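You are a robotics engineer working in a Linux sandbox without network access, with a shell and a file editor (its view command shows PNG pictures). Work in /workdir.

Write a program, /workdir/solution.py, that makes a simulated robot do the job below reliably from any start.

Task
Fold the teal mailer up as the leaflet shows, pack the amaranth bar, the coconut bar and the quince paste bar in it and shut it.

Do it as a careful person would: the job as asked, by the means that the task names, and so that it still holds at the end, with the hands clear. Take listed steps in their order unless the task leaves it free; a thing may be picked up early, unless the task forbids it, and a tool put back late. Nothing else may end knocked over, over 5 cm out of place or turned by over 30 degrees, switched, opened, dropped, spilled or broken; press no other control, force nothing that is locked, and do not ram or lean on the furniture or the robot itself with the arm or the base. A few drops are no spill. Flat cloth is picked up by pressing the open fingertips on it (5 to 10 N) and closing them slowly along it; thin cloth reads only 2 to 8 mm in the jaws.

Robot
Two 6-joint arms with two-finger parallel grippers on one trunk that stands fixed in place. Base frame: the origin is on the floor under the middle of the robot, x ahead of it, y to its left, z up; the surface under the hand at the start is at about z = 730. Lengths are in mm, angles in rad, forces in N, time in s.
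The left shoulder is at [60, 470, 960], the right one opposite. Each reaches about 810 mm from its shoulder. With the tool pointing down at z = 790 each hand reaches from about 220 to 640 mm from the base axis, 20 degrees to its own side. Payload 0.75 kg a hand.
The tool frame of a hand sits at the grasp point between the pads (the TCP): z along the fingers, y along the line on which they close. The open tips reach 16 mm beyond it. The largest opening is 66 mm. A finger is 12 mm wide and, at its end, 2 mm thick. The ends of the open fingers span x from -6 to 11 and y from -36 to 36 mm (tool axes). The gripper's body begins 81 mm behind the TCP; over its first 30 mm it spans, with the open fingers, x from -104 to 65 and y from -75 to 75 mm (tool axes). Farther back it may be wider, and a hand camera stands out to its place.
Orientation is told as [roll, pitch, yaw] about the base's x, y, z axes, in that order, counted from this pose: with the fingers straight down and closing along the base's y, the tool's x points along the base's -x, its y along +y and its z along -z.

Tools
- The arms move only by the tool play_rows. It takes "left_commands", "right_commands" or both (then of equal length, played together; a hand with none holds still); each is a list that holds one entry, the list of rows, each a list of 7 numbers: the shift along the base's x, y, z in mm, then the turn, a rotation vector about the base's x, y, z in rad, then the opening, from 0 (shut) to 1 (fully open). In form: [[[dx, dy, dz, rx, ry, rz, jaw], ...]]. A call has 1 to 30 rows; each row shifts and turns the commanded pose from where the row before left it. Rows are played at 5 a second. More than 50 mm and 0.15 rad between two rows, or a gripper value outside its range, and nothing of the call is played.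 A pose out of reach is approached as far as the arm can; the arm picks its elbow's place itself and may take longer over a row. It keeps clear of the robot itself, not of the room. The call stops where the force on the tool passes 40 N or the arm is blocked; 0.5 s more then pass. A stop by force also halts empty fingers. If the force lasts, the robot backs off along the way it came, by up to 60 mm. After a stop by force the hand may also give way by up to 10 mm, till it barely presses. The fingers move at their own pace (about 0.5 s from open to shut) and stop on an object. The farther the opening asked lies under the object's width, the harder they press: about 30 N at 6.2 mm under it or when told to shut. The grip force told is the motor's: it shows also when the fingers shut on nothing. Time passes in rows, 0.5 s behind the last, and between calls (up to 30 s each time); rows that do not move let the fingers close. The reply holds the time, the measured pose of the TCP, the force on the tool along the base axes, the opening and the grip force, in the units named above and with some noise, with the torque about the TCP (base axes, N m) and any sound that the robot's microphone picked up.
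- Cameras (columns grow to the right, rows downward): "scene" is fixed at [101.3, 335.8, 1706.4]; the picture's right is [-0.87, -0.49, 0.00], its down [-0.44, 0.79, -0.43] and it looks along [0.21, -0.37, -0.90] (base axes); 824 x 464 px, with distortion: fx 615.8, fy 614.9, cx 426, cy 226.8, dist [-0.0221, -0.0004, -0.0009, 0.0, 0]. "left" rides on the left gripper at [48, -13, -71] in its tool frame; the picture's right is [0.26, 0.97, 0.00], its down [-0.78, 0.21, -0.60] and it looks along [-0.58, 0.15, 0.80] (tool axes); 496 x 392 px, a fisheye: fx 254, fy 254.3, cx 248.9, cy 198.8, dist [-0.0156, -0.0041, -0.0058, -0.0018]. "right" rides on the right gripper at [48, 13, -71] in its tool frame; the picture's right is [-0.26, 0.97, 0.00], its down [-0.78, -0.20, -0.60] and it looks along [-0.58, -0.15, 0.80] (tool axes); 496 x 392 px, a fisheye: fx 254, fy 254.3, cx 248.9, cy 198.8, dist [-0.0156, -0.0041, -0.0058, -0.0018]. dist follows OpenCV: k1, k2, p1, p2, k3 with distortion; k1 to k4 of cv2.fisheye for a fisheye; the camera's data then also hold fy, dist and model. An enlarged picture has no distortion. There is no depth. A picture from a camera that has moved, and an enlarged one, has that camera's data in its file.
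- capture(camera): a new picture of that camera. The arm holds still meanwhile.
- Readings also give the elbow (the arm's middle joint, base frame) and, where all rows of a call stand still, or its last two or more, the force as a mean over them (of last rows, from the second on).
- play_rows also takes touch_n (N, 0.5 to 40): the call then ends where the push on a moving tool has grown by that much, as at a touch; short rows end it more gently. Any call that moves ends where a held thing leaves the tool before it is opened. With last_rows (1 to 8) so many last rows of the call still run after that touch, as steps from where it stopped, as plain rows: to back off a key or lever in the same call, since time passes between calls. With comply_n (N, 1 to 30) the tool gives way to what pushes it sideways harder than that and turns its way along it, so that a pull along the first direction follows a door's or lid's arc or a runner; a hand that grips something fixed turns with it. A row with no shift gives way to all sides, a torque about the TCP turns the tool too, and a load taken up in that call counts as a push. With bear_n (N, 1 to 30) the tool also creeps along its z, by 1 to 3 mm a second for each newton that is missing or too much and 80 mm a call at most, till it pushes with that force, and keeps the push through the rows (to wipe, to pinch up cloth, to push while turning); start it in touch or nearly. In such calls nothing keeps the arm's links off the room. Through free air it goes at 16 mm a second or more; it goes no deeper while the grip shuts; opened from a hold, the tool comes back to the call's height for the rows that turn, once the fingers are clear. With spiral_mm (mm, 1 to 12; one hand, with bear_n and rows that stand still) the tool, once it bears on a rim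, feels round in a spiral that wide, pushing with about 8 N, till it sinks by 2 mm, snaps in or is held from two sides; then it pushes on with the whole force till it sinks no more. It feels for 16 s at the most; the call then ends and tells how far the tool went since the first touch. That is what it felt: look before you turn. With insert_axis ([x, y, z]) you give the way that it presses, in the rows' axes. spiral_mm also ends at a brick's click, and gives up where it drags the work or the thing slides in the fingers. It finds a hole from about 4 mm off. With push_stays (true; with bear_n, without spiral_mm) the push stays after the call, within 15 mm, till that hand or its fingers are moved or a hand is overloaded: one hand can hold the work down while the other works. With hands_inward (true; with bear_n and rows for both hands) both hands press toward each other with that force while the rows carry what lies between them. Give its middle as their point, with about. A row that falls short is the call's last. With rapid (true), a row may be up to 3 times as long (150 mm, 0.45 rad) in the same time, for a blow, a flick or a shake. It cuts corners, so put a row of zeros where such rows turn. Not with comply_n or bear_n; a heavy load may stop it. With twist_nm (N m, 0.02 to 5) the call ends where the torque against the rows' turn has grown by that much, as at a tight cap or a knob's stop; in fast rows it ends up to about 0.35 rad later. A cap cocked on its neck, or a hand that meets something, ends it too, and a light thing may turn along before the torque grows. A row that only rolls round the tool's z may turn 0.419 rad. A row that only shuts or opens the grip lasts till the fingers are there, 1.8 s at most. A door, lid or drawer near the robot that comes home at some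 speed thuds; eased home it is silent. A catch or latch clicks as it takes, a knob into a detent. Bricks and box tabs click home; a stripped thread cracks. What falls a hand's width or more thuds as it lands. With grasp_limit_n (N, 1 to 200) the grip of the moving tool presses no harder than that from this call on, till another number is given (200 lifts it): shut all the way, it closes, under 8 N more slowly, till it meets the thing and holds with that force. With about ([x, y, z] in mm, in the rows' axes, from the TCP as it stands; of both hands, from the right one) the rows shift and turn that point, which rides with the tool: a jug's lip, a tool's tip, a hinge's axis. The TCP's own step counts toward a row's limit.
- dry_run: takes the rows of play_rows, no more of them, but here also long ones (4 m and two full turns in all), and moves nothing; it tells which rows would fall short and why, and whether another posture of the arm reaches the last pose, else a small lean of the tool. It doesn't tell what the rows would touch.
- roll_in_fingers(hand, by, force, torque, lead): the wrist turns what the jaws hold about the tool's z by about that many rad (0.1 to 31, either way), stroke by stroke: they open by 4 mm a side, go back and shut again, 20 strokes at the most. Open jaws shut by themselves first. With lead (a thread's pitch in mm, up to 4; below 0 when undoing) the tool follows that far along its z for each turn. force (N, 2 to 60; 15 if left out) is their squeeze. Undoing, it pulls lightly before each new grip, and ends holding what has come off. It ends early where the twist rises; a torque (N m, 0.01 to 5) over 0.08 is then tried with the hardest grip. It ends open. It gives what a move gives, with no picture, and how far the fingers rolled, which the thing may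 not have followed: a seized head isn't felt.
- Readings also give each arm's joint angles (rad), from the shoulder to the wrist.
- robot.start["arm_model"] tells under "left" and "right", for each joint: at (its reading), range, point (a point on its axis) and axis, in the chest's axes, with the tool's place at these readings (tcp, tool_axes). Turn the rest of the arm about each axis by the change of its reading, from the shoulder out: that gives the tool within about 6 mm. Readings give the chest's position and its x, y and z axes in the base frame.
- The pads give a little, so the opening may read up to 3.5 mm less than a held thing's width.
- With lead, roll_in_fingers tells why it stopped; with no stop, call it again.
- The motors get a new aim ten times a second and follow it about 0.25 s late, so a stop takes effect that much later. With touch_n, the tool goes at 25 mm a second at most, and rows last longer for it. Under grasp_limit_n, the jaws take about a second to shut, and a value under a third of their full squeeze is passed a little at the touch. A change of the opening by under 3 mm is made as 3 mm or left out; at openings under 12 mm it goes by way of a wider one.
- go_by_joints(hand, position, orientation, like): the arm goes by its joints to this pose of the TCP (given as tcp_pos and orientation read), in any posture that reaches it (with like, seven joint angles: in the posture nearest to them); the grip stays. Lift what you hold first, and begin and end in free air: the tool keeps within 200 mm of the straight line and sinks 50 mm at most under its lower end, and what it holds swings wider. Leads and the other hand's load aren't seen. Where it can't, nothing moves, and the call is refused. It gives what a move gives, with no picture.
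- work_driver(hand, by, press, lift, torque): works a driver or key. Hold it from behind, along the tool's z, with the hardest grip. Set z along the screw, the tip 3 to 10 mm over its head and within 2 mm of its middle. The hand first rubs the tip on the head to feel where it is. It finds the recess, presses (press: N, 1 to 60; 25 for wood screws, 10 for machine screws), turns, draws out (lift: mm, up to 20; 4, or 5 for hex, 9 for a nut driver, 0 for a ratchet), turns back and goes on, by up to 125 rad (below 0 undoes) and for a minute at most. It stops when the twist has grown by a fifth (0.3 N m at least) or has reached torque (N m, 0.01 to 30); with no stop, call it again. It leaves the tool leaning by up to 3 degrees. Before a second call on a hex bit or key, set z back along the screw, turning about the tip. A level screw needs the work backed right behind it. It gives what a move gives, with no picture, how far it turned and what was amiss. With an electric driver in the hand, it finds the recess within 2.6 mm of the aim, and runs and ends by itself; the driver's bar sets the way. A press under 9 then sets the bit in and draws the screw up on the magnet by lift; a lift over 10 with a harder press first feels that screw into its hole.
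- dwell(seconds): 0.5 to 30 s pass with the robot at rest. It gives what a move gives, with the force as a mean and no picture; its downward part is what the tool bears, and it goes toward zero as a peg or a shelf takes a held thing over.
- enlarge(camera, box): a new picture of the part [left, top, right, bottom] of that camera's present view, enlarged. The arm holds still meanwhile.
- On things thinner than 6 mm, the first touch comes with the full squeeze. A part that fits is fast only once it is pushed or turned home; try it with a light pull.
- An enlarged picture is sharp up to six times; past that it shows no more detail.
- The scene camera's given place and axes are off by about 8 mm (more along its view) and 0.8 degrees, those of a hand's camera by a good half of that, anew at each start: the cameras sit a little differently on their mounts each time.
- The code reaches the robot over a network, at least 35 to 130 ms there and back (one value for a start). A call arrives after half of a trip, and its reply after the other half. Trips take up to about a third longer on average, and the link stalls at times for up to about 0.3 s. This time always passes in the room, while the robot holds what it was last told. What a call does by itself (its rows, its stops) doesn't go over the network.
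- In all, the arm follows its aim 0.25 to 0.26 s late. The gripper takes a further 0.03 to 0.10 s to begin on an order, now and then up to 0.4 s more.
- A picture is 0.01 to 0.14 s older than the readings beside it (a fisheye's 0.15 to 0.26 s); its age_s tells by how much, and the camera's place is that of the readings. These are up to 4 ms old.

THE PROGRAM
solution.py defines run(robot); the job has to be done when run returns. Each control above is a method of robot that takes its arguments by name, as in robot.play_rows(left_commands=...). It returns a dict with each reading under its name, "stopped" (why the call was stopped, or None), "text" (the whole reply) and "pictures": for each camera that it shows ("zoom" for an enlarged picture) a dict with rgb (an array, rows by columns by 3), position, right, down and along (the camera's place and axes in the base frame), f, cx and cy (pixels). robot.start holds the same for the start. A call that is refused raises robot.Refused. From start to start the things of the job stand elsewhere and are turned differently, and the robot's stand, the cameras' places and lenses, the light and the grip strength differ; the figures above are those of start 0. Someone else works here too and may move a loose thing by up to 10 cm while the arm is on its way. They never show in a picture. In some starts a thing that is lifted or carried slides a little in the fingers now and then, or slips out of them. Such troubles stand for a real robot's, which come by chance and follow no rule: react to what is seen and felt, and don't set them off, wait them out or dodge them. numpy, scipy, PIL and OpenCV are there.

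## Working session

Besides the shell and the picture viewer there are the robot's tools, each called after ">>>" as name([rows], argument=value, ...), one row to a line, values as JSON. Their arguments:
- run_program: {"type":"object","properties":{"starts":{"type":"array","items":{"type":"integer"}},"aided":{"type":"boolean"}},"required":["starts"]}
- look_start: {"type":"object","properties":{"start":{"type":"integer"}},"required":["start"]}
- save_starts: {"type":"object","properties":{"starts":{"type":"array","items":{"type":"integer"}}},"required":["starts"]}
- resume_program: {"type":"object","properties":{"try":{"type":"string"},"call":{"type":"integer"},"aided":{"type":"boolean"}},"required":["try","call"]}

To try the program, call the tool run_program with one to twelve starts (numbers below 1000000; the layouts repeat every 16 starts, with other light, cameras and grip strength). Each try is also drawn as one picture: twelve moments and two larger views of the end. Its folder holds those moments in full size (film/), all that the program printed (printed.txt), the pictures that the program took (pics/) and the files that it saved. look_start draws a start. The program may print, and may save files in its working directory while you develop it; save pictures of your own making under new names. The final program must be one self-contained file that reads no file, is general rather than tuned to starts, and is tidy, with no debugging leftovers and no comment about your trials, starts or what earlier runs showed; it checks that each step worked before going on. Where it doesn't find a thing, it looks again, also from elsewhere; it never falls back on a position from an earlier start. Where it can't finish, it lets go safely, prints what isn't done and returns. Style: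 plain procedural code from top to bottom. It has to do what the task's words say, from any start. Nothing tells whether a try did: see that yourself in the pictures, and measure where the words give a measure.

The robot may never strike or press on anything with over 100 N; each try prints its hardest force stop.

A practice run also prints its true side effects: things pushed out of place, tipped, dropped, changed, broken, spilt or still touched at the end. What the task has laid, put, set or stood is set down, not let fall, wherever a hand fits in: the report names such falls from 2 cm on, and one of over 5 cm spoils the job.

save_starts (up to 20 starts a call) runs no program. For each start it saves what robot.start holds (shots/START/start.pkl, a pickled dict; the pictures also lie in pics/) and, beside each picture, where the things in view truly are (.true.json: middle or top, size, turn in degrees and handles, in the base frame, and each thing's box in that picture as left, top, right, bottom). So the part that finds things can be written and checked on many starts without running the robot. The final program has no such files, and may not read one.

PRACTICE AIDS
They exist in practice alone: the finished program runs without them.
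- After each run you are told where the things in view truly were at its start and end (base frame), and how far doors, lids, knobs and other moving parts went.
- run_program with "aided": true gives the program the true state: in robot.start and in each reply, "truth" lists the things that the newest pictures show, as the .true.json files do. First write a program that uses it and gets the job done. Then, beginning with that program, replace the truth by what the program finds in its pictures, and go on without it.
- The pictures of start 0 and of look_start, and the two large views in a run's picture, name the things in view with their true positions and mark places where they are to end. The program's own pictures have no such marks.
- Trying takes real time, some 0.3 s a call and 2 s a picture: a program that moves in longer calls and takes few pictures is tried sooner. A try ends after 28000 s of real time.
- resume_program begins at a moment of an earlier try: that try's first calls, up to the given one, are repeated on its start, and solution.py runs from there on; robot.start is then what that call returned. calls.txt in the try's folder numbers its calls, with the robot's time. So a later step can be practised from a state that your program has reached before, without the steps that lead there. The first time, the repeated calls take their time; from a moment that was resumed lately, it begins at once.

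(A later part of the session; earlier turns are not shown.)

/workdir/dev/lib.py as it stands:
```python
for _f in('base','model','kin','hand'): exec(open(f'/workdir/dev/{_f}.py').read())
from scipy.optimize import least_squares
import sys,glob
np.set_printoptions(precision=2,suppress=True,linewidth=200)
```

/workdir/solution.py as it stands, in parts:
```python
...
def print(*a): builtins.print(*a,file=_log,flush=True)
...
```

```bash
cd /workdir/dev; cat mot.py mot2.py pl.py p1.py
```

```text
np.set_printoptions(precision=1,suppress=True,linewidth=200)
TIP=np.array([3.5,0,17.3]); BAND=np.array([3,22,9.5,4,4,5])*1e-3; BIAS=np.array([0,-15,0,0,0,0])*1e-3
def fk(h,q): return chain(h,q)[2:]
def qread(h): return ik(h,*pose_of(S.r,h),joints(S.r,h))
def qcmd(h): return ik(h,*S.cmd[h],joints(S.r,h))
def set_blank():
    m=S.truth['teal mailer']; S.M=rv([0,0,np.radians(m['yaw'])]); S.c=np.array([*m['centre'][:2],731.])
def byj(h,p,R):
    q=ik(h,np.array(p,float),R); o=Rot.from_matrix(R@R0).as_euler('xyz')
    S.r=S.robot.go_by_joints(hand=h,position=[float(v) for v in p],orientation=[float(v) for v in o],like=[float(v) for v in np.insert(q,2,0)])
    S.cmd[h]=(np.array(p,float),R)
    if S.r['stopped']: print('STOP',S.r['stopped'])
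def true_of(h,q,v=None):
    v=S.cal[h] if v is None else v; p,R=fk(h,q+v[:6]); return p+v[6:9]+R@v[9:12],R
def true_pose(h):
    p,R=true_of(h,qread(h)); return p+S.loc[h],R
def q_for(h,p,R,near):
    v=S.cal[h]; q=ik(h,p-S.loc[h]-v[6:9]-R@v[9:12],R,near)
    if q is None: raise RuntimeError('reach %s %s'%(h,p))
    return q-v[:6]
def recal(h):
    from scipy.optimize import least_squares
    sig=np.array([.02,.02,.02,.04,.04,.04,6,6,4,1.5,1.5,1.5])
    def res(v):
        o=[]
        for q,pt,Rt in S.obs[h]:
            p,R=true_of(h,q,v); o+=[*((p-pt)/1.2),*(logR(R@Rt.T)/.006)]
        return np.r_[o,v/sig]
    S.cal[h]=least_squares(res,S.cal[h],loss='soft_l1',x_scale=sig).x
def look(h,add=True,pr=True):
    pic=cap(h); p,R=true_pose(h); tm,Rm=S.mount[h]
    (t1,R1),q=fit_flat(pic,(S.M.T@(p+R@tm-S.c),S.M.T@R@Rm)); t1=S.M@t1+S.c; Rt=S.M@R1@Rm.T; pt=t1-Rt@tm
    if add: S.obs[h].append((qread(h),pt,Rt)); recal(h)
    p2,R2=true_of(h,qread(h)); S.loc[h]=pt+Rt@TIP-p2-R2@TIP
    if pr: print('look',h[0],q[0],round(q[1],2),q[2][:3],'surprise',S.M.T@(pt+Rt@TIP-p-R@TIP),'loc',S.M.T@S.loc[h])
def tip_off(h,f=0,j=None):
    w=66*(S.jaw[h] if j is None else j); return TIP+[0,f*w/2,0]
def tipB(h,f=0):
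    p,R=true_pose(h); return S.M.T@(p+R@tip_off(h,f)-S.c)
def orient(h,zB,yB,at=(0,0,30)):
    best=None
    for s in(1,-1):
        R=frame(zB,np.array(yB)*s); q=ik(h,S.c+S.M@np.array(at,float),S.M@R)
        if q is None: continue
        a=abs(q[5])
        if best is None or a<best[0]: best=(a,R,s)
    return best[1:]
def qrows(h,qs,js):
    """command rows that make the joints follow qs despite friction"""
    q0=qread(h); lag=qcmd(h)-q0; p,R=S.cmd[h]; rows=[]; ref=q0.copy()
    S.sg[h]=np.zeros(6)
    for q,j in zip(qs,js):
        d=q-ref; mv=np.abs(d)>.0012; lag=np.where(mv,np.sign(d)*BAND+S.bias[h],lag); ref=np.where(mv,q,ref); S.sg[h]=np.where(mv,np.where(np.sign(d)==np.sign(S.sg[h]),S.sg[h]+d,d),S.sg[h])
        p1,R1=fk(h,q+lag); n=int(max(np.linalg.norm(p1-p)/48,np.linalg.norm(logR(R1@R.T))/.145))+1
        rows+=rows_to(p,R,p1,R1,j,n); p,R=p1,R1
    return rows
def run_rows(rows,**kw):
    n=max(len(v) for v in rows.values())
    rows={h:v+[[0.]*6+[v[-1][6]]]*(n-len(v)) for h,v in rows.items()}
    for i in range(0,n,30):
        r=play({h:v[i:i+30] for h,v in rows.items()},**kw)
        ex=[l for l in r['text'].split('\n') if not l.startswith(('left','right','chest','clock'))]
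        if ex: print('TEXT',ex)
        if r['stopped']: break
    return r
def plan(h,pts,f=0,step=15,joint=False):
    """pts: (tip in blank frame, R in blank frame or None, jaw or None)"""
    q=qread(h); p,R=true_pose(h); j=S.jaw[h]; t=p+R@tip_off(h,f); qs=[];js=[]
    for tB,RB,j1 in pts:
        RB=S.Rw[h] if RB is None else RB; S.Rw[h]=RB; R1=S.M@RB; j1=j if j1 is None else j1; t1=S.c+S.M@np.array(tB,float)
        n=int(max(np.linalg.norm(t1-t)/step,np.linalg.norm(logR(R1@R.T))/(step/250)))+1; w=logR(R1@R.T)
        if joint:
            q1=q_for(h,t1-R1@tip_off(h,f,j1),R1,None); n=max(n,int(np.abs(q1-q).max()/.12)+1)
            for a in np.arange(1,n+1)/n: qs.append(q+(q1-q)*a); js.append(j1)
            q=q1
        else:
            for a in np.arange(1,n+1)/n:
                Ra=rv(w*a)@R; ja=j+(j1-j)*a; q=q_for(h,t+(t1-t)*a-Ra@tip_off(h,f,ja),Ra,q); qs.append(q); js.append(ja)
        t,R,j=t1,R1,j1
    return qs,js
def mv(h,t,R=None,j=None,f=0,step=15,fix=0,joint=False,**kw):
    r=run_rows({h:qrows(h,*plan(h,[(t,R,j)],f,step,joint))},**kw)
    for i in range(fix):
        if np.linalg.norm(tipB(h,f)-t)<.8: break
        r=run_rows({h:qrows(h,*plan(h,[(t,None,None)],f,step))})
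    return r
def path(h,pts,f=0,step=15,**kw): return run_rows({h:qrows(h,*plan(h,pts,f,step))},**kw)
def learn(h):
    lag=qcmd(h)-qread(h); sg=S.sg[h]; b=S.bias[h]; est=lag-np.sign(sg)*BAND
    S.bias[h]=np.where(np.abs(sg)>.015,b+.8*(est-b),np.clip(b,lag-BAND*1.2,lag+BAND*1.2))
def far(h,t,R,j=None,f=0): r=mv(h,t,R,j,f,step=35,joint=True); learn(h); return r
def free(h,t,R=None,j=None,f=0,fix=2,step=15):
    for i in range(fix+1):
        mv(h,t,R,j,f,step); learn(h)
        if np.linalg.norm(tipB(h,f)-t)<.9: break
KP=np.array([240,265,227,60,80,20.])
def press(h,FB,f=0,n=2):
    q=qread(h); J=jac(h,q); R=fk(h,q)[1]; F=S.M@np.array(FB,float); tau=J.T@np.r_[F,np.cross(R@tip_off(h,f)/1000,F)]
    p1,R1=fk(h,q+S.bias[h]+tau/KP+BAND*np.tanh(tau/KP/BAND*3))
    return run_rows({h:rows_to(*S.cmd[h],p1,R1,S.jaw[h],n)})
def relB(h,d,**kw): return go(h,S.cmd[h][0]+S.M@np.array(d,float),**kw)
def sb(h,tag='',f=0):
    print(tag,h[0],'tip',tipB(h,f),'lag',((qcmd(h)-qread(h))*1e3).round().astype(int),'F',S.M.T@np.array(S.r[h+'_ft_force']),'w',S.r[h+'_width'])
SHORT={'back wall':'back','front wall':'front','lid':'lid','tuck flap':'tuck'}
for _a,_b in(('left','L'),('right','R')):
    for _c,_d in(('outer wall','outer'),('wall top','top'),('inner wall','inner'),('front ear','fear'),('back ear','bear'),('lid wing','wing')): SHORT[_a+' '+_c]=_d+_b
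def angles(tag=''):
    m=S.truth['teal mailer']
    print(tag,'|',m['centre'],m['yaw'],m['tilt'],{SHORT[k[12:]]:t['now'] for k,t in S.truth.items() if 'now' in t and k[12:] in SHORT and abs(t['now'])>.4})
def snap(q,half=130,tag=''):
    zoom_at(S.c+S.M@np.array(q,float),half); angles(tag)
def setup(robot):
    init(robot); set_blank(); H=('left','right'); S.scene=robot.start['pictures']['scene']
    S.cal={h:np.zeros(12) for h in H}; S.loc={h:np.zeros(3) for h in H}; S.obs={h:[] for h in H}; S.Rw={h:S.M.T@R0 for h in H}; S.bias={h:BIAS.copy() for h in H}; S.mount={}; S.sg={}
    for h in H: byj(h,[330,250*SIDE[h]-60,980],R0)
    for h in H:
        s=SIDE[h]; first=True
        for d,R in(([30,70*s,150],rv([-.3*s,0,0])@R0),([10,20*s,90],rv([-.6*s,0,0])@rv([0,0,-s])@R0),([60,50*s,100],rv([-.3*s,-.3,0])@rv([0,0,.5*s])@R0)):
            far(h,S.M.T@d,S.M.T@R,.95)
            if first: S.mount[h]=fit_mount(h,cap(h),S.r[h+'_width']); first=False
            look(h,pr=False)
        print(h,S.cal[h][:6]*1e3,S.cal[h][6:]); sb(h)
        far(h,S.M.T@([330,250*s-60,950]-S.c),S.M.T@R0)
KEEP=('cmd','jaw','truth','M','c','cal','loc','obs','Rw','bias','mount','scene','sg')
def checkpoint(name):
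    save(name+'.pkl',{k:getattr(S,k) for k in KEEP}); print('CHECKPOINT',name,'after call',S.robot.n)
class Count:
    def __init__(s,r,n=0): s.r=r; s.n=n; s.start=r.start; s.Refused=r.Refused
    def __getattr__(s,k):
        def f(**kw): s.n+=1; return getattr(s.r,k)(**kw)
        return f
def restore(robot,d):
    S.robot=robot; S.r=robot.start; S.log=[]
    for k,v in d.items(): setattr(S,k,v)
def anchor(h):
    q=qread(h); S.qp[h]=q; S.lag[h]=qcmd(h)-q
def rows_for(h,pts,f=0,step=10):
    """continue the planned path (not the measured one)"""
    q=S.qp[h]; p,R=true_of(h,q); j=S.jaw[h]; t=p+S.loc[h]+R@tip_off(h,f); lag=S.lag[h]; ref=q.copy(); pc,Rc=S.cmd[h]; rows=[]
    for tB,RB,j1 in pts:
        RB=S.Rw[h] if RB is None else RB; S.Rw[h]=RB; R1=S.M@RB; j1=j if j1 is None else j1; t1=S.c+S.M@np.array(tB,float)
        n=int(max(np.linalg.norm(t1-t)/step,np.linalg.norm(logR(R1@R.T))/(step/150)))+1; w=logR(R1@R.T)
        for a in np.arange(1,n+1)/n:
            Ra=rv(w*a)@R; ja=j+(j1-j)*a; q=q_for(h,t+(t1-t)*a-Ra@tip_off(h,f,ja),Ra,q)
            d=q-ref; m=np.abs(d)>.0012; lag=np.where(m,np.sign(d)*BAND+S.bias[h],lag); ref=np.where(m,q,ref)
            p1,Rn=fk(h,q+lag); k=int(max(np.linalg.norm(p1-pc)/48,np.linalg.norm(logR(Rn@Rc.T))/.145))+1
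            rows+=rows_to(pc,Rc,p1,Rn,ja,k); pc,Rc=p1,Rn
        t,R,j=t1,R1,j1
    S.qp[h]=q; S.lag[h]=lag
    return rows
def on(h,*ts,R=None,j=None,f=0,step=10,**kw):
    return run_rows({h:rows_for(h,[(t,R,j) for t in ts],f,step)},**kw)
S.qp={}; S.lag={}
def toB(p): return S.M.T@(np.array(p,float)-S.c)
def lean(h,a,yaw=0): return rv([-SIDE[h]*a,0,0])@rv([0,0,yaw])@R0
def square(c1,yaw):
    M1=rv([0,0,np.radians(yaw)]); c1=np.array([*c1,731.]); P={'left':np.array([-125,0,0.]),'right':np.array([125,0,0.])}
    for h in SIDE: far(h,P[h]+[0,0,50],S.M.T@lean(h,.35),0); look(h,pr=False); free(h,P[h]+[0,0,10],fix=0); anchor(h); touch(h,P[h]+[0,0,2],3); sb(h)
    w=logR(M1@S.M.T); n=int(max(np.linalg.norm(c1-S.c)/8,abs(w[2])/.06))+1; rows={}
    for h in SIDE: rows[h]=rows_for(h,[(toB(S.c+(c1-S.c)*a+rv(w*a)@S.M@(P[h]+[0,0,S.zt[h]])),None,None) for a in np.arange(1,n+1)/n],step=40)
    run_rows(rows); sb('left'); sb('right')
    for h in SIDE: anchor(h); on(h,tipB(h)+[0,0,60],step=20)
    snap([0,0,0],200,'square'); set_blank()
    for h in SIDE: S.Rw[h]=S.M.T@true_pose(h)[1]
def main(body,robot):
    try: body(robot)
    finally: save('log.pkl',S.log)
def resume(robot,path):
    d=pickle.load(open(path,'rb')); restore(Count(robot,d.pop('n',0)),d)
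def checkpoint(name):
    save(name+'.pkl',{**{k:getattr(S,k) for k in KEEP+('qp','lag')},'n':S.robot.n}); print('CHECKPOINT',name,'after call',S.robot.n,'clock',S.r['clock'])
def run(robot): main(body,robot)

S.zt={}
def touch(h,t,depth,f=0):
    z=t[2]-depth
    for i in range(5):
        on(h,[t[0],t[1],z],f=f,step=4); m=tipB(h,f)[2]
        if m-z>depth-.7: break
        z=min(z-1.5,m-depth)
    S.zt[h]=z; return m
exec(open('/workdir/dev/lib.py').read())
np.set_printoptions(precision=0,suppress=True,linewidth=200)
TIP=np.array([3.5,0,17.3])
def ori(lean,az,spin):
    a=np.radians(az); return rv(np.radians(lean)*np.array([-np.sin(a),np.cos(a),0]))@rot_z(np.radians(spin))@np.diag([1.,-1,-1])
def boxes(h):
    s=-SIDE[h]
    return np.array([[-21,21,-75,75,-98,-73],[-40,30,-22,22,-135,-85],[-114,-62,-24,24,-137,-94],[-65,-38,-15,15,-134,-110],[42,64,13*s-13,13*s+13,-92,-70],[20,45,7*s-8,7*s+8,-90,-82],[-32,32,-32,32,-200,-135],[-45,45,-45,45,-255,-200]],float)
BN=['rail','motor','housing','bracket','cube','stalk','wrist','wrist2']
def body_d(h,q):
    B=boxes(h); d=np.maximum(B[None,:,0::2]-q[:,None],q[:,None]-B[None,:,1::2])
    return np.linalg.norm(np.maximum(d,0),axis=2)+np.minimum(d.max(2),0)
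def fing_d(q,w,s):
    a=17.3-q[:,2]; ac=np.clip(a,0,90); y=q[:,1]*s-w/2
    dx=np.maximum((np.maximum(-1.55-.339*ac,-26)-q[:,0])*.95,(q[:,0]-np.minimum(8.5+.209*ac+np.clip(ac-52,0,10),30))*.98)
    dy=np.maximum(np.minimum(.088*ac,6)-y,(y-np.minimum(1+.408*ac,27))*.93); dz=np.maximum(-a,a-90)
    d=np.column_stack([dx,dy,dz]); return np.linalg.norm(np.maximum(d,0),axis=1)+np.minimum(d.max(1),0)
def _pp():
    o={}
    for n,(_,_,_,poly) in PANELS.items():
        poly=np.array(poly,float); lo,hi=poly.min(0),poly.max(0); g=np.array(np.meshgrid(np.arange(lo[0]+2,hi[0],7),np.arange(lo[1]+2,hi[1],7))).reshape(2,-1).T; g=g[inside(poly,g)]
        e=[a+(b-a)*t for a,b in zip(poly,np.roll(poly,-1,0)) for t in np.arange(0,1,3/np.linalg.norm(b-a))]
        g=np.vstack([g,e]); o[n]=np.column_stack([g,0*g[:,0]])
    return o
PP=_pp(); NAMES=list(PP)
def cloud(ang):
    T=panel_frames(ang); return np.vstack([PP[n]@T[n][0].T+T[n][1] for n in NAMES]),np.concatenate([[i]*len(PP[n]) for i,n in enumerate(NAMES)])
def on_panel(ang,n,p):
    R,t=panel_frames(ang)[n]; return R@np.array(p,float)+t
def hand_pts(h,w):
    P=[np.array(np.meshgrid(*[np.linspace(b[2*i],b[2*i+1],max(2,int((b[2*i+1]-b[2*i])/14)+1)) for i in range(3)])).reshape(3,-1).T for b in boxes(h)]
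    for s in(1,-1):
        for a in(0,15,30,45,60,75): P.append([[x,s*(w/2+y),17.3-a] for x in(max(-1.55-.339*a,-26),min(8.5+.209*a+np.clip(a-52,0,10),30)) for y in(0,min(1+.408*a,27))])
    return np.vstack(P)
def tcp(tip,R,w=0,f=0): return np.array(tip,float)-R@(TIP+[0,f*w/2,0])
MC=rv([0,0,-np.pi/2])
def assess(h,steps,Rs,c=(410,-100),other=None,low=0,f=0):
    """steps: (tip,cloud,w,targets). returns dict of minima"""
    o=dict(body=(99,''),fing=(99,''),floor=999,plat=999,q5=9,reach=99,q6=0,q4=0,hand=99,deep=0); c=np.array([*c,731.])
    for k,((tip,(P,L),w,tg),R) in enumerate(zip(steps,Rs)):
        p=tcp(tip,R,w,f); q=(P-p)@R; near=np.abs(q).max(1)<180; q=q[near]; l=L[near]
        d=body_d(h,q)-1.5
        if d.size and d.min()<o['body'][0]: i,j=np.unravel_index(d.argmin(),d.shape); o['body']=(round(d.min()),f'{BN[j]}/{NAMES[l[i]]}@{k}')
        d=np.minimum(fing_d(q,w,1),fing_d(q,w,-1))-1.5; t=np.isin(l,[NAMES.index(n) for n in tg])
        if (~t).any() and d[~t].min()<o['fing'][0]: o['fing']=(round(d[~t].min()),f'{NAMES[l[~t][d[~t].argmin()]]}@{k}')
        if t.any(): o['deep']=min(o['deep'],round(d[t].min()))
        H=hand_pts(h,w)@R.T+p; o['floor']=min(o['floor'],round(H[:-48,2].min())); W=H@MC.T+c
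        o['plat']=min(o['plat'],round(np.maximum(W[:,0]-182,W[:,2]-836).min()))
        if other is not None:
            h2,t2,R2,w2=other; q=(H-tcp(t2,R2,w2))@R2; o['hand']=min(o['hand'],round(min(body_d(h2,q).min(),fing_d(q,w2,1).min(),fing_d(q,w2,-1).min())))
        pw=MC@p+c; Rw=MC@R; o['reach']=min(o['reach'],round(605-np.linalg.norm(pw-200*Rw[:,2]-[60,470*SIDE[h],960]))); qq=ik(h,pw,Rw)
        if qq is not None: o['q5']=min(o['q5'],round(qq[4],2),round(2.3-qq[4],2)); o['q6']=max(o['q6'],round(abs(qq[5]),1)); o['q4']=max(o['q4'],round(abs(qq[3]),1))
    return o
def score(o,low=15,fing=1.5): return min(o['body'][0],o['fing'][0]*fing+8,o['floor']-low+10,o['plat'],o['reach']-5,(o['q5']-.25)*100,(2.9-o['q6'])*50,(2.8-o['q4'])*50,o['hand']-10)
def search(h,steps,leans,azs,spins=range(-180,180,30),top=5,low=15,fing=1.5,**kw):
    out=[]
    for le in leans:
        for az in azs:
            for sp in spins:
                o=assess(h,steps,[ori(le,az,sp)]*len(steps),**kw); out.append((round(score(o,low,fing)),(le,az,sp),o))
    out.sort(key=lambda v:-v[0])
    for s,a,o in out[:top]: show(a,o,s)
def show(a,o,s=''): print(s,a,' '.join(f'{k}={v[0]}({v[1]})' if isinstance(v,tuple) else f'{k}={v}' for k,v in o.items()))
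exec(open('/workdir/dev/pl.py').read())
flat=cloud({})
print('tuck carry'); hold=('left',[-40,150,2],ori(45,200,-90),0)
st=[([35,268,0],flat,0,['tuck'])]+[(on_panel({'tuck':a},'tuck',[35,264,0]),cloud({'tuck':a}),0,['tuck']) for a in(30,60)]
search('right',st,(0,10,20,30),(-60,-30,0,30,60),c=(300,-100),other=hold,top=8)
show('hold',assess('left',[(hold[1],flat,0,['lid'])],[hold[2]],c=(300,-100)))
print('back sweep 1'); hold=('left',[-120,0,2],ori(30,180,-90),0)
def bs(a,off=8): A={'back':a,'tuck':25}; return on_panel(A,'tuck',[55,242,-off]),cloud(A),0,['tuck']
search('right',[bs(a) for a in(0,30,60,100)],(45,55,65),(-30,-15,0,15,30),c=(300,-100),other=hold,low=15)
print('back sweep 2'); hold=('left',[-170,0,2],ori(30,180,-90),0)
search('right',[bs(a) for a in(40,70,100,130,160)],(45,55,65),(-30,-15,0,15,30),c=(410,-100),other=hold,low=45)
W={'back':90,'tuck':25}
print('hold for front'); 
st=[([-50,25,2],cloud({**W,'front':a}),0,['base']) for a in(0,90,130,150)]
search('left',st,(25,35,45),(170,185,200,215),top=6)
```

View /workdir/start0/pics/000_scene.png

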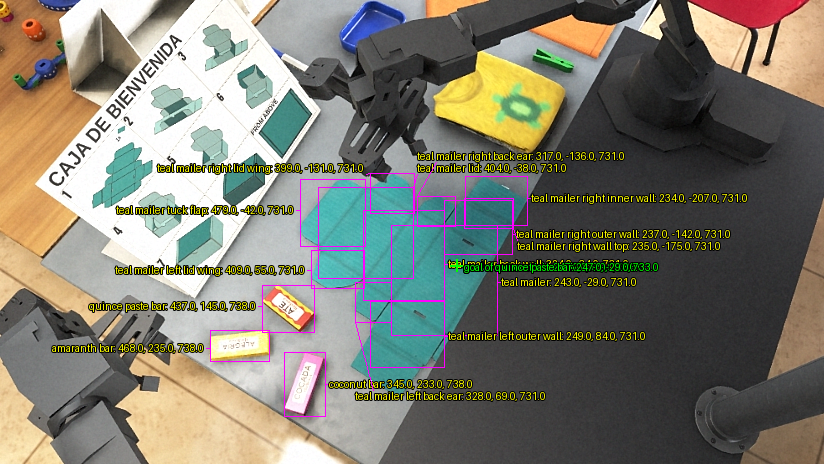

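```bash
cd /workdir; cat dev/e7.py dev/e9.py dev/e10.py dev/lib.py dev/mont.py dev/lay.py; ls runs; ls runs/013_start3 runs/013_start3/pics | head -80; ls pics shots shots/3 shots/3/pics; cat geo.py | head -30
```

```text
def body(robot):
    setup(Count(robot)); square((400,-110),-90); checkpoint('c0')
    A,Hd='left','right'
    R,s=orient(Hd,[-.5,0,-1],[0,1,0]); far(Hd,[20,0,50],R,0); free(Hd,[20,0,10])
    mv(Hd,[20,0,0],step=4); press(Hd,[0,0,-18]); sb(Hd)
    R,s=orient(A,[.4,0,-1],[-1,0,0],[-200,0,30])
    far(A,[-212,-25,50],R,0); look(A); checkpoint('c1')
    def arc(phi,r): return [-146-r*np.cos(np.radians(phi)),-25,r*np.sin(np.radians(phi))]
    free(A,[-213,-25,6]); anchor(A)
    on(A,[-212,-25,-4],step=4); sb(A,'down')
    on(A,[-198,-25,-4],step=4); sb(A,'in')
    for a in(10,20,40,60):
        on(A,arc(a-5,53),arc(a,53),step=8); sb(A,'arc%d'%a); snap([-150,0,0],100)
    on(A,arc(60,80)); snap([-150,0,0],100,'rel')
    for a in(75,90,110,130):
        on(A,[-215,-25,50],[-215,-25,8]); on(A,arc(10,45),arc(30,45),arc(a-40,45),arc(a-20,45),arc(a,45)); sb(A,'push%d'%a); snap([-150,0,0],100)
        on(A,arc(a-30,45),arc(a-50,45),arc(20,60)); snap([-150,0,0],100,'rel')
def body(robot):
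    resume(robot,'/workdir/runs/013_start3/c1.pkl')
    A,Hd='left','right'
    def arc(phi,r): return [-146-r*np.cos(np.radians(phi)),-25,r*np.sin(np.radians(phi))]
    def sn(t): snap([-120,0,0],100,t)
    R,s=orient(A,[.15,0,-1],[-1,0,0],[-200,0,30])
    free(A,[-213,-25,6],R); anchor(A)
    on(A,[-211,-25,-2],step=4); sb(A,'down')
    on(A,[-198,-25,-1],step=4); sb(A,'in')
    on(A,*[arc(a,53) for a in(10,20,30,40,50,60)],step=8); sn('60')
    on(A,arc(60,80),[-215,-25,50],[-215,-25,8]); sn('rel')
    def push(a,dw):
        on(A,*[arc(b,42) for b in np.linspace(20,a,9)]); sb(A,'push%d'%a); sn('')
        if dw: S.robot.dwell(seconds=dw); sn('dwelt')
        on(A,*[arc(b,42) for b in np.linspace(a,40,7)],arc(30,70)); sn('rel')
    push(120,0); push(120,0); push(120,20); S.robot.dwell(seconds=20); sn('later')
    push(150,0); push(170,0); push(185,0); push(190,5)
    on(A,[-200,-25,80],[-110,-25,80],[-110,-25,40])
    for a in(60,30,10):
        on(A,*[arc(b,45) for b in np.linspace(130,a,7)]); sn('back%d'%a); on(A,*[arc(b,45) for b in np.linspace(a,135,7)]); sn('rel')
def body(robot):
    setup(Count(robot)); square((400,-110),-90); checkpoint('c0')
    A,Hd='right','left'
    far(A,[150,-60,150],S.M.T@lean(A,.3))
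    far(Hd,[-50,35,50],S.M.T@lean(Hd,.65),0); free(Hd,[-50,35,10],fix=1); anchor(Hd); touch(Hd,[-50,35,2],6); sb(Hd)
    R=frame([-.3,.25,-1],[1,0,0]); 
    far(A,[40,-117,50],R,0); look(A); checkpoint('c1')
    def arc(phi,r): return [40,-51.5-r*np.cos(np.radians(phi)),r*np.sin(np.radians(phi))]
    def sn(t): snap([0,-50,0],100,t)
    free(A,[40,-121,6]); anchor(A); z=touch(A,[40,-121,-1],1.5); sb(A,'down')
    on(A,[40,-108,z-.5],step=4); sb(A,'in')
    on(A,*[arc(a,57) for a in(10,20,30,40,50,60)],step=8); sn('60')
    on(A,arc(60,85),[40,-122,50],[40,-122,8]); sn('rel')
    def push(a,dw):
        on(A,*[arc(b,45) for b in np.linspace(20,a,9)]); sb(A,'push%d'%a); sn('')
        if dw:
            for i in range(max(1,dw//30)): S.robot.dwell(seconds=min(dw,30))
        on(A,*[arc(b,45) for b in np.linspace(a,40,7)],arc(30,70)); sn('rel %d'%dw)
    push(125,0); push(125,10); push(125,30); push(125,60); push(150,0); push(170,0); push(185,0); push(185,10)
for _f in('base','model','kin','hand'): exec(open(f'/workdir/dev/{_f}.py').read())
from scipy.optimize import least_squares
import sys,glob
np.set_printoptions(precision=2,suppress=True,linewidth=200)
import sys,glob,re
from PIL import Image, ImageDraw
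# usage: mont.py run cols width pattern...
run=sorted(glob.glob(f'/workdir/runs/{sys.argv[1]}*'))[-1]; cols=int(sys.argv[2]); w=int(sys.argv[3])
fs=[]
for p in sys.argv[4:]: fs+=sorted(glob.glob(f'{run}/{p}'))
ims=[Image.open(f).convert('RGB') for f in fs]
ims=[i.resize((w,round(i.height*w/i.width)),Image.LANCZOS) for i in ims]
h=max(i.height for i in ims); rows=(len(ims)+cols-1)//cols
W=Image.new('RGB',(w*cols,h*rows))
for k,(i,f) in enumerate(zip(ims,fs)):
    ImageDraw.Draw(i).text((3,3),f.split('/')[-1][:-4],fill=(255,0,0),font_size=14); W.paste(i,(k%cols*w,k//cols*h))
W.save('/tmp/a.png'); print(len(fs),W.size)
exec(open('/workdir/dev/lib.py').read())
import json
ims=[]
for s in range(16):
    st_=pickle.load(open(f'/workdir/shots/{s}/start.pkl','rb')); p=st_['pictures']['scene']
    k=.48
    X,Y=np.meshgrid(np.arange(850,50,-1/k),np.arange(400,-600,-1/k),indexing='ij')
    u=project(p,np.column_stack([X.ravel(),Y.ravel(),0*X.ravel()+731])).astype(np.float32).reshape(*X.shape,2)
    im=cv2.remap(p['rgb'],u[...,0],u[...,1],cv2.INTER_LINEAR)
    for x in range(100,850,100):
        for y in range(-500,400,100): cv2.circle(im,(int((400-y)*k),int((850-x)*k)),3 if (x,y)==(300,0) else 1,(255,0,0),-1)
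    cv2.putText(im,str(s),(5,25),0,.9,(255,0,0),2); ims.append(im)
W=np.vstack([np.hstack(ims[i:i+4]) for i in range(0,16,4)]); cv2.imwrite('/tmp/a.png',W[...,::-1])
002_start3
003_start3
004_start11
005_start13
005_start8
006_start8
007_start8
008_start8
009_start6
010_start3
011_start3
012_start3
013_start3
014_start3
015_start3
runs/013_start3:
c0.pkl
c1.pkl
calls.txt
film
film.png
log.pkl
log.txt
pics
printed.txt
solution.py

runs/013_start3/pics:
000_left.json
000_left.png
000_right.json
000_right.png
000_scene.json
000_scene.png
004_left.json
004_left.png
005_left.json
005_left.png
008_left.json
008_left.png
011_left.json
011_left.png
014_right.json
014_right.png
015_right.json
015_right.png
018_right.json
018_right.png
020_right.json
020_right.png
024_left.json
024_left.png
029_right.json
029_right.png
036_zoom.json
036_zoom.png
043_left.json
043_left.png
050_zoom.json
050_zoom.png
053_zoom.json
053_zoom.png
055_zoom.json
055_zoom.png
057_zoom.json
057_zoom.png
059_zoom.json
059_zoom.png
063_zoom.json
063_zoom.png
065_zoom.json
065_zoom.png
069_zoom.json
069_zoom.png
072_zoom.json
072_zoom.png
076_zoom.json
076_zoom.png
078_zoom.json
078_zoom.png
082_zoom.json
082_zoom.png
085_zoom.json
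085_zoom.png
pics:

shots:
0
1
10
11
12
13
14
15
2
3
4
5
6
7
8
9

shots/3:
pics
start.pkl

shots/3/pics:
000_left.json
000_left.png
000_left.true.json
000_right.json
000_right.png
000_right.true.json
000_scene.json
000_scene.png
000_scene.true.json
import json,glob,numpy as np,collections
acc=collections.defaultdict(list)
for s in range(16):
    d={}
    for f in glob.glob(f'shots/{s}/pics/*.true.json'):
        for t in json.load(open(f))['things']: d[t['name']]=t
    m=d['teal mailer']; c=np.array(m['centre'][:2]); 
    a=np.radians(m['yaw'])
    # refine yaw from far parts
    if 'teal mailer tuck flap' in d:
        v=np.array(d['teal mailer tuck flap']['centre'][:2])-c; a=np.arctan2(v[1],v[0])-np.pi/2
    R=np.array([[np.cos(a),np.sin(a)],[-np.sin(a),np.cos(a)]])
    for k,t in d.items():
        if 'moves' in t:
            acc[k].append(np.r_[R@(np.array(t['pivot'][:2])-c),R@(np.array(t['centre'][:2])-c),R@(np.array(t['handles'][0][:2])-c) if 'handles' in t else [0,0]])
for k,v in sorted(acc.items()):
    v=np.array(v); print(k[12:],len(v),v.mean(0).round(1),v.std(0).max().round(2))
import pickle
for s in range(16):
    d=pickle.load(open(f'shots/{s}/start.pkl','rb')); p=d['pictures']['scene']
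    print(s,d['left_tcp_pos'],d['right_tcp_pos'],p['position'],p['along'].round(2),p['f'],p['rgb'].shape,d['pictures']['left']['f'],d['pictures']['left']['rgb'].shape,d['chest position'])
```

```bash
cd /workdir/runs; for r in 013_start3 014_start3 015_start3; do echo == $r; cut -c1-220 $r/log.txt | head -48; done; head -20 013_start3/calls.txt; cat 013_start3/printed.txt | head
```

```text
== 013_start3
mount left [-4.5  3.3 -1.2] [-0.1  0.1 -0.5] 0.11
left [-18.    0.3  12.5  51.1  -5.1 -11. ] [ 1.6  1.9  1.6 -0.1  0.5 -0.4]
 l tip [-23.4  73.3  99.2] lag [  2  -6 -14  -2   4   5] F [-9.4 -0.6 -0.5] w 63.1
mount right [6.4 2.8 0.7] [-0.3  0.2  0.1] 0.11
right [ -7.3  -3.7   4.7  20.4 -23.5  14.4] [-4.5  0.8 -0.5 -0.2  0.2  0. ]
 r tip [ 68.6  38.  102.2] lag [  3 -41 -16  -8   1  12] F [-0.6 -0.2 -2.7] w 63.1
square | [377.0, -117.0, 732.0] -76.0 0 {}
CHECKPOINT c0 after call 30 clock 41.1
 r tip [18.4  2.1  3.8] lag [  3  27  21 -17 -11   3] F [-2.   4.9 24.6] w 0.0
look l 80 0.12 [0.6 0.8 1.6] surprise [ 4.3 -2.5 -0.2] loc [ 2.8 -0.5  0.3]
CHECKPOINT c1 after call 36 clock 49.5
down l tip [-211.9  -25.6   -0.3] lag [  6   8 -12  12 -23 -11] F [-14.1  -3.4  14.3] w 0.0
in l tip [-203.1  -23.6   -0.5] lag [ 14  15 -27  -3 -12  11] F [-25.6  -5.6  21.2] w 0.0
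arc10 l tip [-203.1  -23.2    5.7] lag [ 11 -49   0   6  -2   4] F [-0.8  3.6 -4. ] w 0.0
 | [379.0, -118.0, 731.0] -76.0 0 {'outerL': 1.9, 'innerL': 0.9, 'topL': 1.2}
arc20 l tip [-201.3  -23.3   14.5] lag [ 12 -49 -18   6  -8   5] F [-9.8  1.  -2. ] w 0.0
 | [379.0, -118.0, 731.0] -76.0 0 {'innerL': 7.4, 'topL': 7.1}
arc40 l tip [-192.   -23.3   34.3] lag [ 11 -37 -23   8  -8  -1] F [-14.2  -1.8   3.5] w 0.0
 | [379.0, -118.0, 731.0] -76.0 0 {'innerL': 23.6, 'topL': 13.5}
arc60 l tip [-171.7  -23.5   51.4] lag [  6  11 -13   3  -5   0] F [-10.5  -1.4   9.7] w 0.0
 | [379.0, -118.0, 731.0] -76.0 0 {'innerL': 56.5, 'topL': 6.6}
rel | [379.0, -118.0, 731.0] -76.0 0 {'innerL': 24.8}
push75 l tip [-158.7  -25.1   42.6] lag [  5  -1 -17  -4   2   6] F [-6.8 -2.2  3.7] w 0.0
 | [379.0, -119.0, 731.0] -76.0 0 {'outerL': 0.9, 'innerL': 64.9, 'topL': 11.8}
rel | [379.0, -119.0, 731.0] -76.0 0 {'innerL': 30.3, 'topL': 1.1}
push90 l tip [-147.5  -24.9   44.5] lag [  5   1 -18   0   2   3] F [-6.6 -1.8  1.9] w 0.0
 | [379.0, -119.0, 731.0] -76.0 0 {'outerL': 6.2, 'innerL': 71.2, 'topL': 11.6}
rel | [379.0, -119.0, 731.0] -76.0 0 {'outerL': 0.8, 'innerL': 33.7, 'topL': 1.3}
push110 l tip [-133.3  -25.1   40.9] lag [  5   1 -21   2   0   4] F [-8.4 -2.4  1.4] w 0.0
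 | [379.0, -119.0, 731.0] -76.0 0 {'outerL': 5.9, 'innerL': 93.8, 'topL': 11.6}
rel | [379.0, -119.0, 731.0] -76.0 0 {'outerL': 0.9, 'innerL': 45.6, 'topL': 1.3}
push130 l tip [-119.9  -25.1   32.5] lag [  5   1 -24   0   7   6] F [-8.6 -1.7  1.7] w 0.0
 | [379.0, -119.0, 731.0] -76.0 0 {'outerL': 5.9, 'innerL': 121.3, 'topL': 10.3}
rel | [379.0, -119.0, 731.0] -76.0 0 {'outerL': 0.9, 'innerL': 60.3, 'topL': 1.4}
== 014_start3
down l tip [-212.   -25.9   -0.8] lag [  2   1 -11   3 -14  -4] F [-8.2 -1.1  7.8] w 0.0
in l tip [-205.3  -24.3   -0.7] lag [ 10   6 -26   1  -8  12] F [-18.9  -4.7  11. ] w 0.0
60 | [379.0, -117.0, 731.0] -76.0 0 {'innerL': 57.2, 'topL': 3.0}
rel | [379.0, -117.0, 731.0] -76.0 0 {'innerL': 25.1}
push120 l tip [-127.5  -24.3   35.3] lag [  6   1 -21  -2   8  11] F [-7.7 -1.5  1.7] w 0.0
 | [381.0, -122.0, 731.0] -76.0 0 {'innerL': 105.6, 'topL': 9.7}
rel | [381.0, -122.0, 731.0] -76.0 0 {'innerL': 46.6}
push120 l tip [-127.6  -24.3   34.4] lag [  7  -5 -14  -4  -1   9] F [-8.9 -0.9  2.6] w 0.0
 | [381.0, -122.0, 731.0] -76.0 0 {'outerL': 1.5, 'innerL': 106.3, 'topL': 8.3}
rel | [381.0, -122.0, 731.0] -76.0 0 {'outerL': 0.9, 'innerL': 55.7, 'topL': 1.4}
push120 l tip [-127.8  -24.2   35.3] lag [  5  -2 -16   3  -1  -2] F [-7.1 -2.3  1.8] w 0.0
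 | [381.0, -122.0, 731.0] -76.0 0 {'innerL': 107.4, 'topL': 7.6}
dwelt | [381.0, -122.0, 731.0] -76.0 0 {'innerL': 109.9, 'topL': 7.6}
rel | [381.0, -122.0, 731.0] -76.0 0 {'outerL': 1.0, 'innerL': 64.5, 'topL': 1.4}
later | [381.0, -121.0, 731.0] -76.0 0 {'outerL': 1.0, 'innerL': 64.5, 'topL': 1.4}
push150 l tip [-111.   -24.4   20.8] lag [  6  -1 -15  -4   4  11] F [-8.5 -3.1  2. ] w 0.0
 | [381.0, -121.0, 731.0] -76.0 0 {'innerL': 142.4, 'topL': 7.4}
rel | [381.0, -121.0, 731.0] -76.0 0 {'outerL': 1.0, 'innerL': 73.5, 'topL': 1.4}
push170 l tip [-106.1  -25.7   10. ] lag [  3   6 -19   0  -8   6] F [-7.9 -1.8  4.7] w 0.0
 | [381.0, -121.0, 731.0] -76.0 0 {'innerL': 154.6, 'topL': 15.4}
rel | [381.0, -121.0, 731.0] -76.0 0 {'innerL': 81.9, 'topL': 2.7}
push185 l tip [-104.7  -24.9    4.5] lag [  3  17 -21   1 -11   3] F [-15.   -3.5  15.1] w 0.0
 | [381.0, -121.0, 731.0] -76.0 0 {'innerL': 154.1, 'topL': 25.8}
rel | [381.0, -121.0, 731.0] -76.0 0 {'innerL': 86.7, 'topL': 10.1}
push190 l tip [-104.4  -25.6    4.7] lag [  2  21 -13   0 -26  -4] F [-17.2  -4.   18.2] w 0.0
 | [381.0, -121.0, 731.0] -76.0 0 {'innerL': 154.1, 'topL': 25.9}
dwelt | [381.0, -121.0, 731.0] -76.0 0 {'innerL': 154.0, 'topL': 26.0}
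rel | [381.0, -121.0, 731.0] -76.0 0 {'innerL': 91.8, 'topL': 12.4}
back60 | [381.0, -121.0, 731.0] -76.0 0 {'innerL': 44.6, 'topL': 5.7}
rel | [381.0, -121.0, 731.0] -76.0 0 {'innerL': 71.8, 'topL': 8.5}
back30 | [381.0, -121.0, 731.0] -76.0 0 {'innerL': 17.3, 'topL': 4.6}
rel | [381.0, -121.0, 731.0] -76.0 0 {'innerL': 45.6, 'topL': 8.5}
back10 | [381.0, -121.0, 731.0] -76.0 0 {'topL': 4.3}
rel | [381.0, -121.0, 731.0] -76.0 0 {'innerL': 28.4, 'topL': 8.4}
== 015_start3
mount left [-4.5  3.3 -1.2] [-0.1  0.1 -0.5] 0.11
left [-16.3   0.7  12.6  50.7  -5.3 -11.9] [ 2.4  2.1  1.8 -0.1  0.5 -0.4]
 l tip [-23.3  73.7  99.2] lag [  3 -11  -6  -7  -4  10] F [-9.  -0.7 -0.6] w 63.1
mount right [6.4 2.8 0.7] [-0.3  0.2  0.1] 0.11
right [ -5.8  -4.1   3.7  19.9 -22.3  14.6] [-4.   0.4 -0.8  0.1  0.   0.1]
 r tip [ 68.7  37.2 102.2] lag [  3 -40 -14  -5  -7   8] F [ 0.9 -0.6 -2.2] w 63.1
 l tip [-122.9   -0.7    2.4] lag [ -4   3 -10   9 -10 -11] F [-6.2 -1.5  6.2] w 0.0
 r tip [124.7   3.2   5.5] lag [ -2  15   3  12 -14  -6] F [ 2.9 -5.3 18.5] w 0.0
 l tip [-95.4  90.2   1.4] lag [ -9   5 -22 -10  11   1] F [-7.7 -3.9  5. ] w 0.0
 r tip [131.1   6.    5.5] lag [ -8  12 -11  -3  -3 -10] F [-1.4 -7.4 13.5] w 0.0
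square | [372.0, -114.0, 732.0] -75.0 0 {}
CHECKPOINT c0 after call 30 clock 41.1
 l tip [-46.8  36.1   1. ] lag [  5   2  -7   4 -11  -4] F [-8.2 -3.6  8.2] w 0.0
look r 117 0.11 [0.8 1.  0.6] surprise [-3.5  1.6 -3.7] loc [-1.2 -0.1 -0.3]
CHECKPOINT c1 after call 38 clock 54.4
down r tip [  50.4 -120.2   27.3] lag [ -160   375    19  -477   -29 -1708] F [-1.1  0.1  0.4] w 0.0
in r tip [ 19.7 -67.5  57.4] lag [ -158   239    70  -308    -4 -1869] F [ 0.  -0.6  0.6] w 0.0
60 | [374.0, -119.0, 731.0] -75.0 0 {}
rel | [374.0, -119.0, 731.0] -75.0 0 {}
push125 r tip [  1.3 -74.6  75.5] lag [ -298   438  -205   142  -112 -2443] F [ 0.5 -0.9  0.1] w 0.0
 | [374.0, -119.0, 731.0] -75.0 0 {}
rel 0 | [374.0, -119.0, 731.0] -75.0 0 {}
push125 r tip [-21.6   4.2  81.3] lag [ -156   281    22  -644    60 -1583] F [ 1.4 -4.1  2.7] w 0.0
 | [374.0, -119.0, 731.0] -75.0 0 {}
rel 10 | [375.0, -119.0, 731.0] -75.0 0 {}
push125 r tip [-22.5   3.1  82.1] lag [ -161   285    22  -617    55 -1612] F [ 1.2 -3.5  2.4] w 0.0
 | [375.0, -119.0, 731.0] -75.0 0 {}
rel 30 | [375.0, -119.0, 731.0] -75.0 0 {}
push125 r tip [-22.8   2.8  81.9] lag [ -159   284    25  -580    61 -1651] F [ 1.7 -3.9  2.2] w 0.0
 | [375.0, -119.0, 731.0] -75.0 0 {}
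rel 60 | [375.0, -120.0, 731.0] -75.0 0 {}
push150 r tip [-16.2  14.2  65.7] lag [ -152   291     0  -685    80 -1536] F [ 2. -4.  3.] w 0.0
 | [375.0, -120.0, 731.0] -75.0 0 {}
rel 0 | [375.0, -120.0, 731.0] -75.0 0 {}
push170 r tip [-10.6  15.5  50.1] lag [ -151   303   -20  -750    97 -1463] F [ 1.9 -3.4  2.9] w 0.0
 | [375.0, -120.0, 731.0] -75.0 0 {}
rel 0 | [375.0, -120.0, 731.0] -75.0 0 {}
push185 r tip [-7.  16.  41.3] lag [ -149   316   -28  -810   119 -1400] F [ 0.4 -0.1  1.2] w 0.0
 | [375.0, -120.0, 731.0] -75.0 0 {}
rel 0 | [375.0, -120.0, 731.0] -75.0 0 {}
push185 r tip [-7.3 15.9 41.4] lag [ -149   316   -27  -803   119 -1404] F [ 0.  -0.2  1.5] w 0.0
 | [375.0, -120.0, 731.0] -75.0 0 {}
rel 10 | [375.0, -120.0, 731.0] -75.0 0 {}
1 1.0 s go_by_joints
2 2.4 s go_by_joints
3 4.6 s play_rows
4 4.7 s capture
5 5.1 s capture
6 7.9 s play_rows
7 8.0 s capture
8 12.0 s play_rows
9 12.2 s capture
10 14.6 s play_rows
11 16.2 s play_rows
12 16.3 s capture
13 16.6 s capture
14 20.1 s play_rows
15 20.2 s capture
16 24.7 s play_rows
17 24.8 s capture
18 26.9 s play_rows
19 29.1 s play_rows
20 29.2 s capture
```

```bash
cd /workdir; python3 - <<'E'
import json
d=json.load(open('shots/3/pics/000_scene.true.json'))
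for t in d['things'][:40]: print(json.dumps(t)[:330])
E
```

```text
{"name": "teal mailer", "centre": [349.0, -111.0, 731.0], "size": [166.0, 103.0, 3.0], "yaw": -68.0, "tilt": 0, "foot_top_z": [730.0, 733.0], "box": [414, 240, 498, 295]}
{"name": "amaranth bar", "centre": [469.0, 162.0, 738.0], "size": [90.0, 36.0, 16.0], "yaw": -83.0, "tilt": 0, "foot_top_z": [730.0, 746.0], "box": [333, 174, 371, 195]}
{"name": "teal mailer inside", "top": [352.0, -110.0, 733.0], "size": [122.0, 76.0], "yaw": -68.0}
{"name": "coconut bar", "centre": [371.0, 143.0, 738.0], "size": [90.0, 32.0, 16.0], "yaw": 134.0, "tilt": 0, "foot_top_z": [730.0, 746.0], "box": [323, 211, 367, 243]}
{"name": "quince paste bar", "centre": [570.0, 154.0, 738.0], "size": [80.0, 36.0, 16.0], "yaw": 21.0, "tilt": 0, "foot_top_z": [730.0, 746.0], "box": [357, 128, 376, 164]}
{"name": "teal mailer front wall", "centre": [274.0, -142.0, 731.0], "moves": "turns", "axis": [-0.38, 0.93, 0.0], "pivot": [301.0, -131.0, 731.0], "now": 0.0, "shut_open": [90.0, 0.0], "box": [422, 285, 502, 322]}
{"name": "teal mailer right front ear", "centre": [314.0, -236.0, 731.0], "handles": [[324.0, -250.0, 731.0]], "moves": "turns", "axis": [-0.93, -0.38, 0.0], "pivot": [303.0, -216.0, 731.0], "now": -0.0, "shut_open": [90.0, 0.0], "box": [497, 283, 523, 311]}
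{"name": "teal mailer right outer wall", "centre": [391.0, -216.0, 731.0], "moves": "turns", "axis": [-0.93, -0.38, 0.0], "pivot": [380.0, -188.0, 731.0], "now": -0.0, "shut_open": [90.0, 0.0], "box": [492, 246, 527, 285]}
{"name": "teal mailer back wall", "centre": [424.0, -80.0, 731.0], "moves": "turns", "axis": [0.38, -0.93, 0.0], "pivot": [396.0, -92.0, 731.0], "now": -0.0, "shut_open": [90.0, 0.0], "box": [412, 218, 475, 248]}
{"name": "teal mailer right wall top", "centre": [404.0, -246.0, 731.0], "moves": "turns", "axis": [-0.93, -0.38, 0.0], "pivot": [402.0, -243.0, 731.0], "now": -0.0, "shut_open": [90.0, 0.0], "box": [524, 270, 528, 280]}
{"name": "teal mailer left front ear", "centre": [236.0, -46.0, 731.0], "handles": [[233.0, -29.0, 731.0]], "moves": "turns", "axis": [0.93, 0.38, 0.0], "pivot": [243.0, -68.0, 731.0], "now": -0.0, "shut_open": [90.0, 0.0], "box": [400, 296, 425, 322]}
{"name": "teal mailer left outer wall", "centre": [306.0, -6.0, 731.0], "moves": "turns", "axis": [0.93, 0.38, 0.0], "pivot": [317.0, -34.0, 731.0], "now": -0.0, "shut_open": [90.0, 0.0], "box": [387, 248, 420, 299]}
{"name": "teal mailer right back ear", "centre": [461.0, -176.0, 731.0], "handles": [[464.0, -193.0, 731.0]], "moves": "turns", "axis": [-0.93, -0.38, 0.0], "pivot": [454.0, -154.0, 731.0], "now": 0.0, "shut_open": [90.0, 0.0]}
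{"name": "teal mailer right inner wall", "centre": [416.0, -276.0, 731.0], "handles": [[424.0, -295.0, 731.0]], "moves": "turns", "axis": [-0.93, -0.38, 0.0], "pivot": [405.0, -249.0, 731.0], "now": -0.0, "shut_open": [90.0, 0.0], "box": [527, 266, 539, 280]}
{"name": "teal mailer left inner wall", "centre": [281.0, 54.0, 731.0], "handles": [[273.0, 73.0, 731.0]], "moves": "turns", "axis": [0.93, 0.38, 0.0], "pivot": [292.0, 27.0, 731.0], "now": -0.0, "shut_open": [90.0, 0.0], "box": [358, 253, 389, 299]}
{"name": "teal mailer left wall top", "centre": [293.0, 24.0, 731.0], "moves": "turns", "axis": [0.93, 0.38, 0.0], "pivot": [295.0, 21.0, 731.0], "now": -0.0, "shut_open": [90.0, 0.0], "box": [384, 252, 392, 297]}
```

```bash
cd /workdir; python3 dev/lay.py; python3 - <<'E'
import json,glob,numpy as np
for s in range(16):
    d={}
    for f in glob.glob(f'shots/{s}/pics/*.true.json'):
        for t in json.load(open(f))['things']: d[t['name']]=t
    print(s,[(k[:5],int(t['centre'][0]),int(t['centre'][1]),int(t['yaw'])) for k,t in d.items() if 'centre' in t and 'yaw' in t and (not k.startswith('teal') or k=='teal mailer')])
E
```

```text
0 [('teal ', 243, -29, -93), ('amara', 468, 235, 36), ('cocon', 345, 233, -76), ('quinc', 437, 145, -8)]
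1 [('teal ', 412, -172, -144), ('amara', 414, 87, -7), ('cocon', 298, 120, 11), ('quinc', 559, 105, -37), ('folde', 383, -485, -89)]
2 [('teal ', 337, -115, -56), ('amara', 429, 137, 8), ('cocon', 301, 150, 9), ('quinc', 605, 141, -95)]
3 [('teal ', 349, -111, -68), ('amara', 469, 162, -83), ('cocon', 371, 143, 134), ('quinc', 570, 154, 21)]
4 [('teal ', 347, -99, -66), ('amara', 437, 149, -96), ('cocon', 350, 193, 164), ('quinc', 604, 192, -162)]
5 [('teal ', 339, -106, -55), ('amara', 634, 163, -57), ('cocon', 284, 167, 32), ('quinc', 518, 150, -32)]
6 [('teal ', 335, -59, -71), ('amara', 461, 186, 88), ('cocon', 308, 216, -100), ('quinc', 589, 168, 136)]
7 [('teal ', 331, -114, -60), ('amara', 432, 159, -179), ('cocon', 312, 124, -46), ('quinc', 577, 141, -154)]
8 [('teal ', 353, -95, -106), ('amara', 435, 161, -10), ('cocon', 302, 189, 3), ('quinc', 572, 83, -107)]
9 [('teal ', 394, -193, -84), ('amara', 535, 47, 80), ('cocon', 418, 49, -9), ('quinc', 642, 87, 117), ('folde', 433, -485, -89)]
10 [('teal ', 424, -62, 160), ('amara', 550, 112, -71), ('cocon', 402, 129, 141), ('quinc', 631, 82, 107)]
11 [('teal ', 365, -45, -114), ('amara', 546, 122, -85), ('cocon', 341, 176, -9), ('quinc', 637, 127, 133)]
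12 [('teal ', 313, -87, -76), ('amara', 416, 150, 25), ('cocon', 271, 211, -177), ('quinc', 523, 119, -54)]
13 [('teal ', 391, -138, -117), ('amara', 449, 93, 7), ('cocon', 302, 123, -92), ('quinc', 443, 161, -13)]
14 [('teal ', 438, -93, -130), ('amara', 334, 78, -100), ('cocon', 259, 122, 108), ('quinc', 597, 139, 160)]
15 [('teal ', 295, -44, -120), ('amara', 446, 205, -85), ('cocon', 249, 225, -98), ('quinc', 563, 185, 134)]
```

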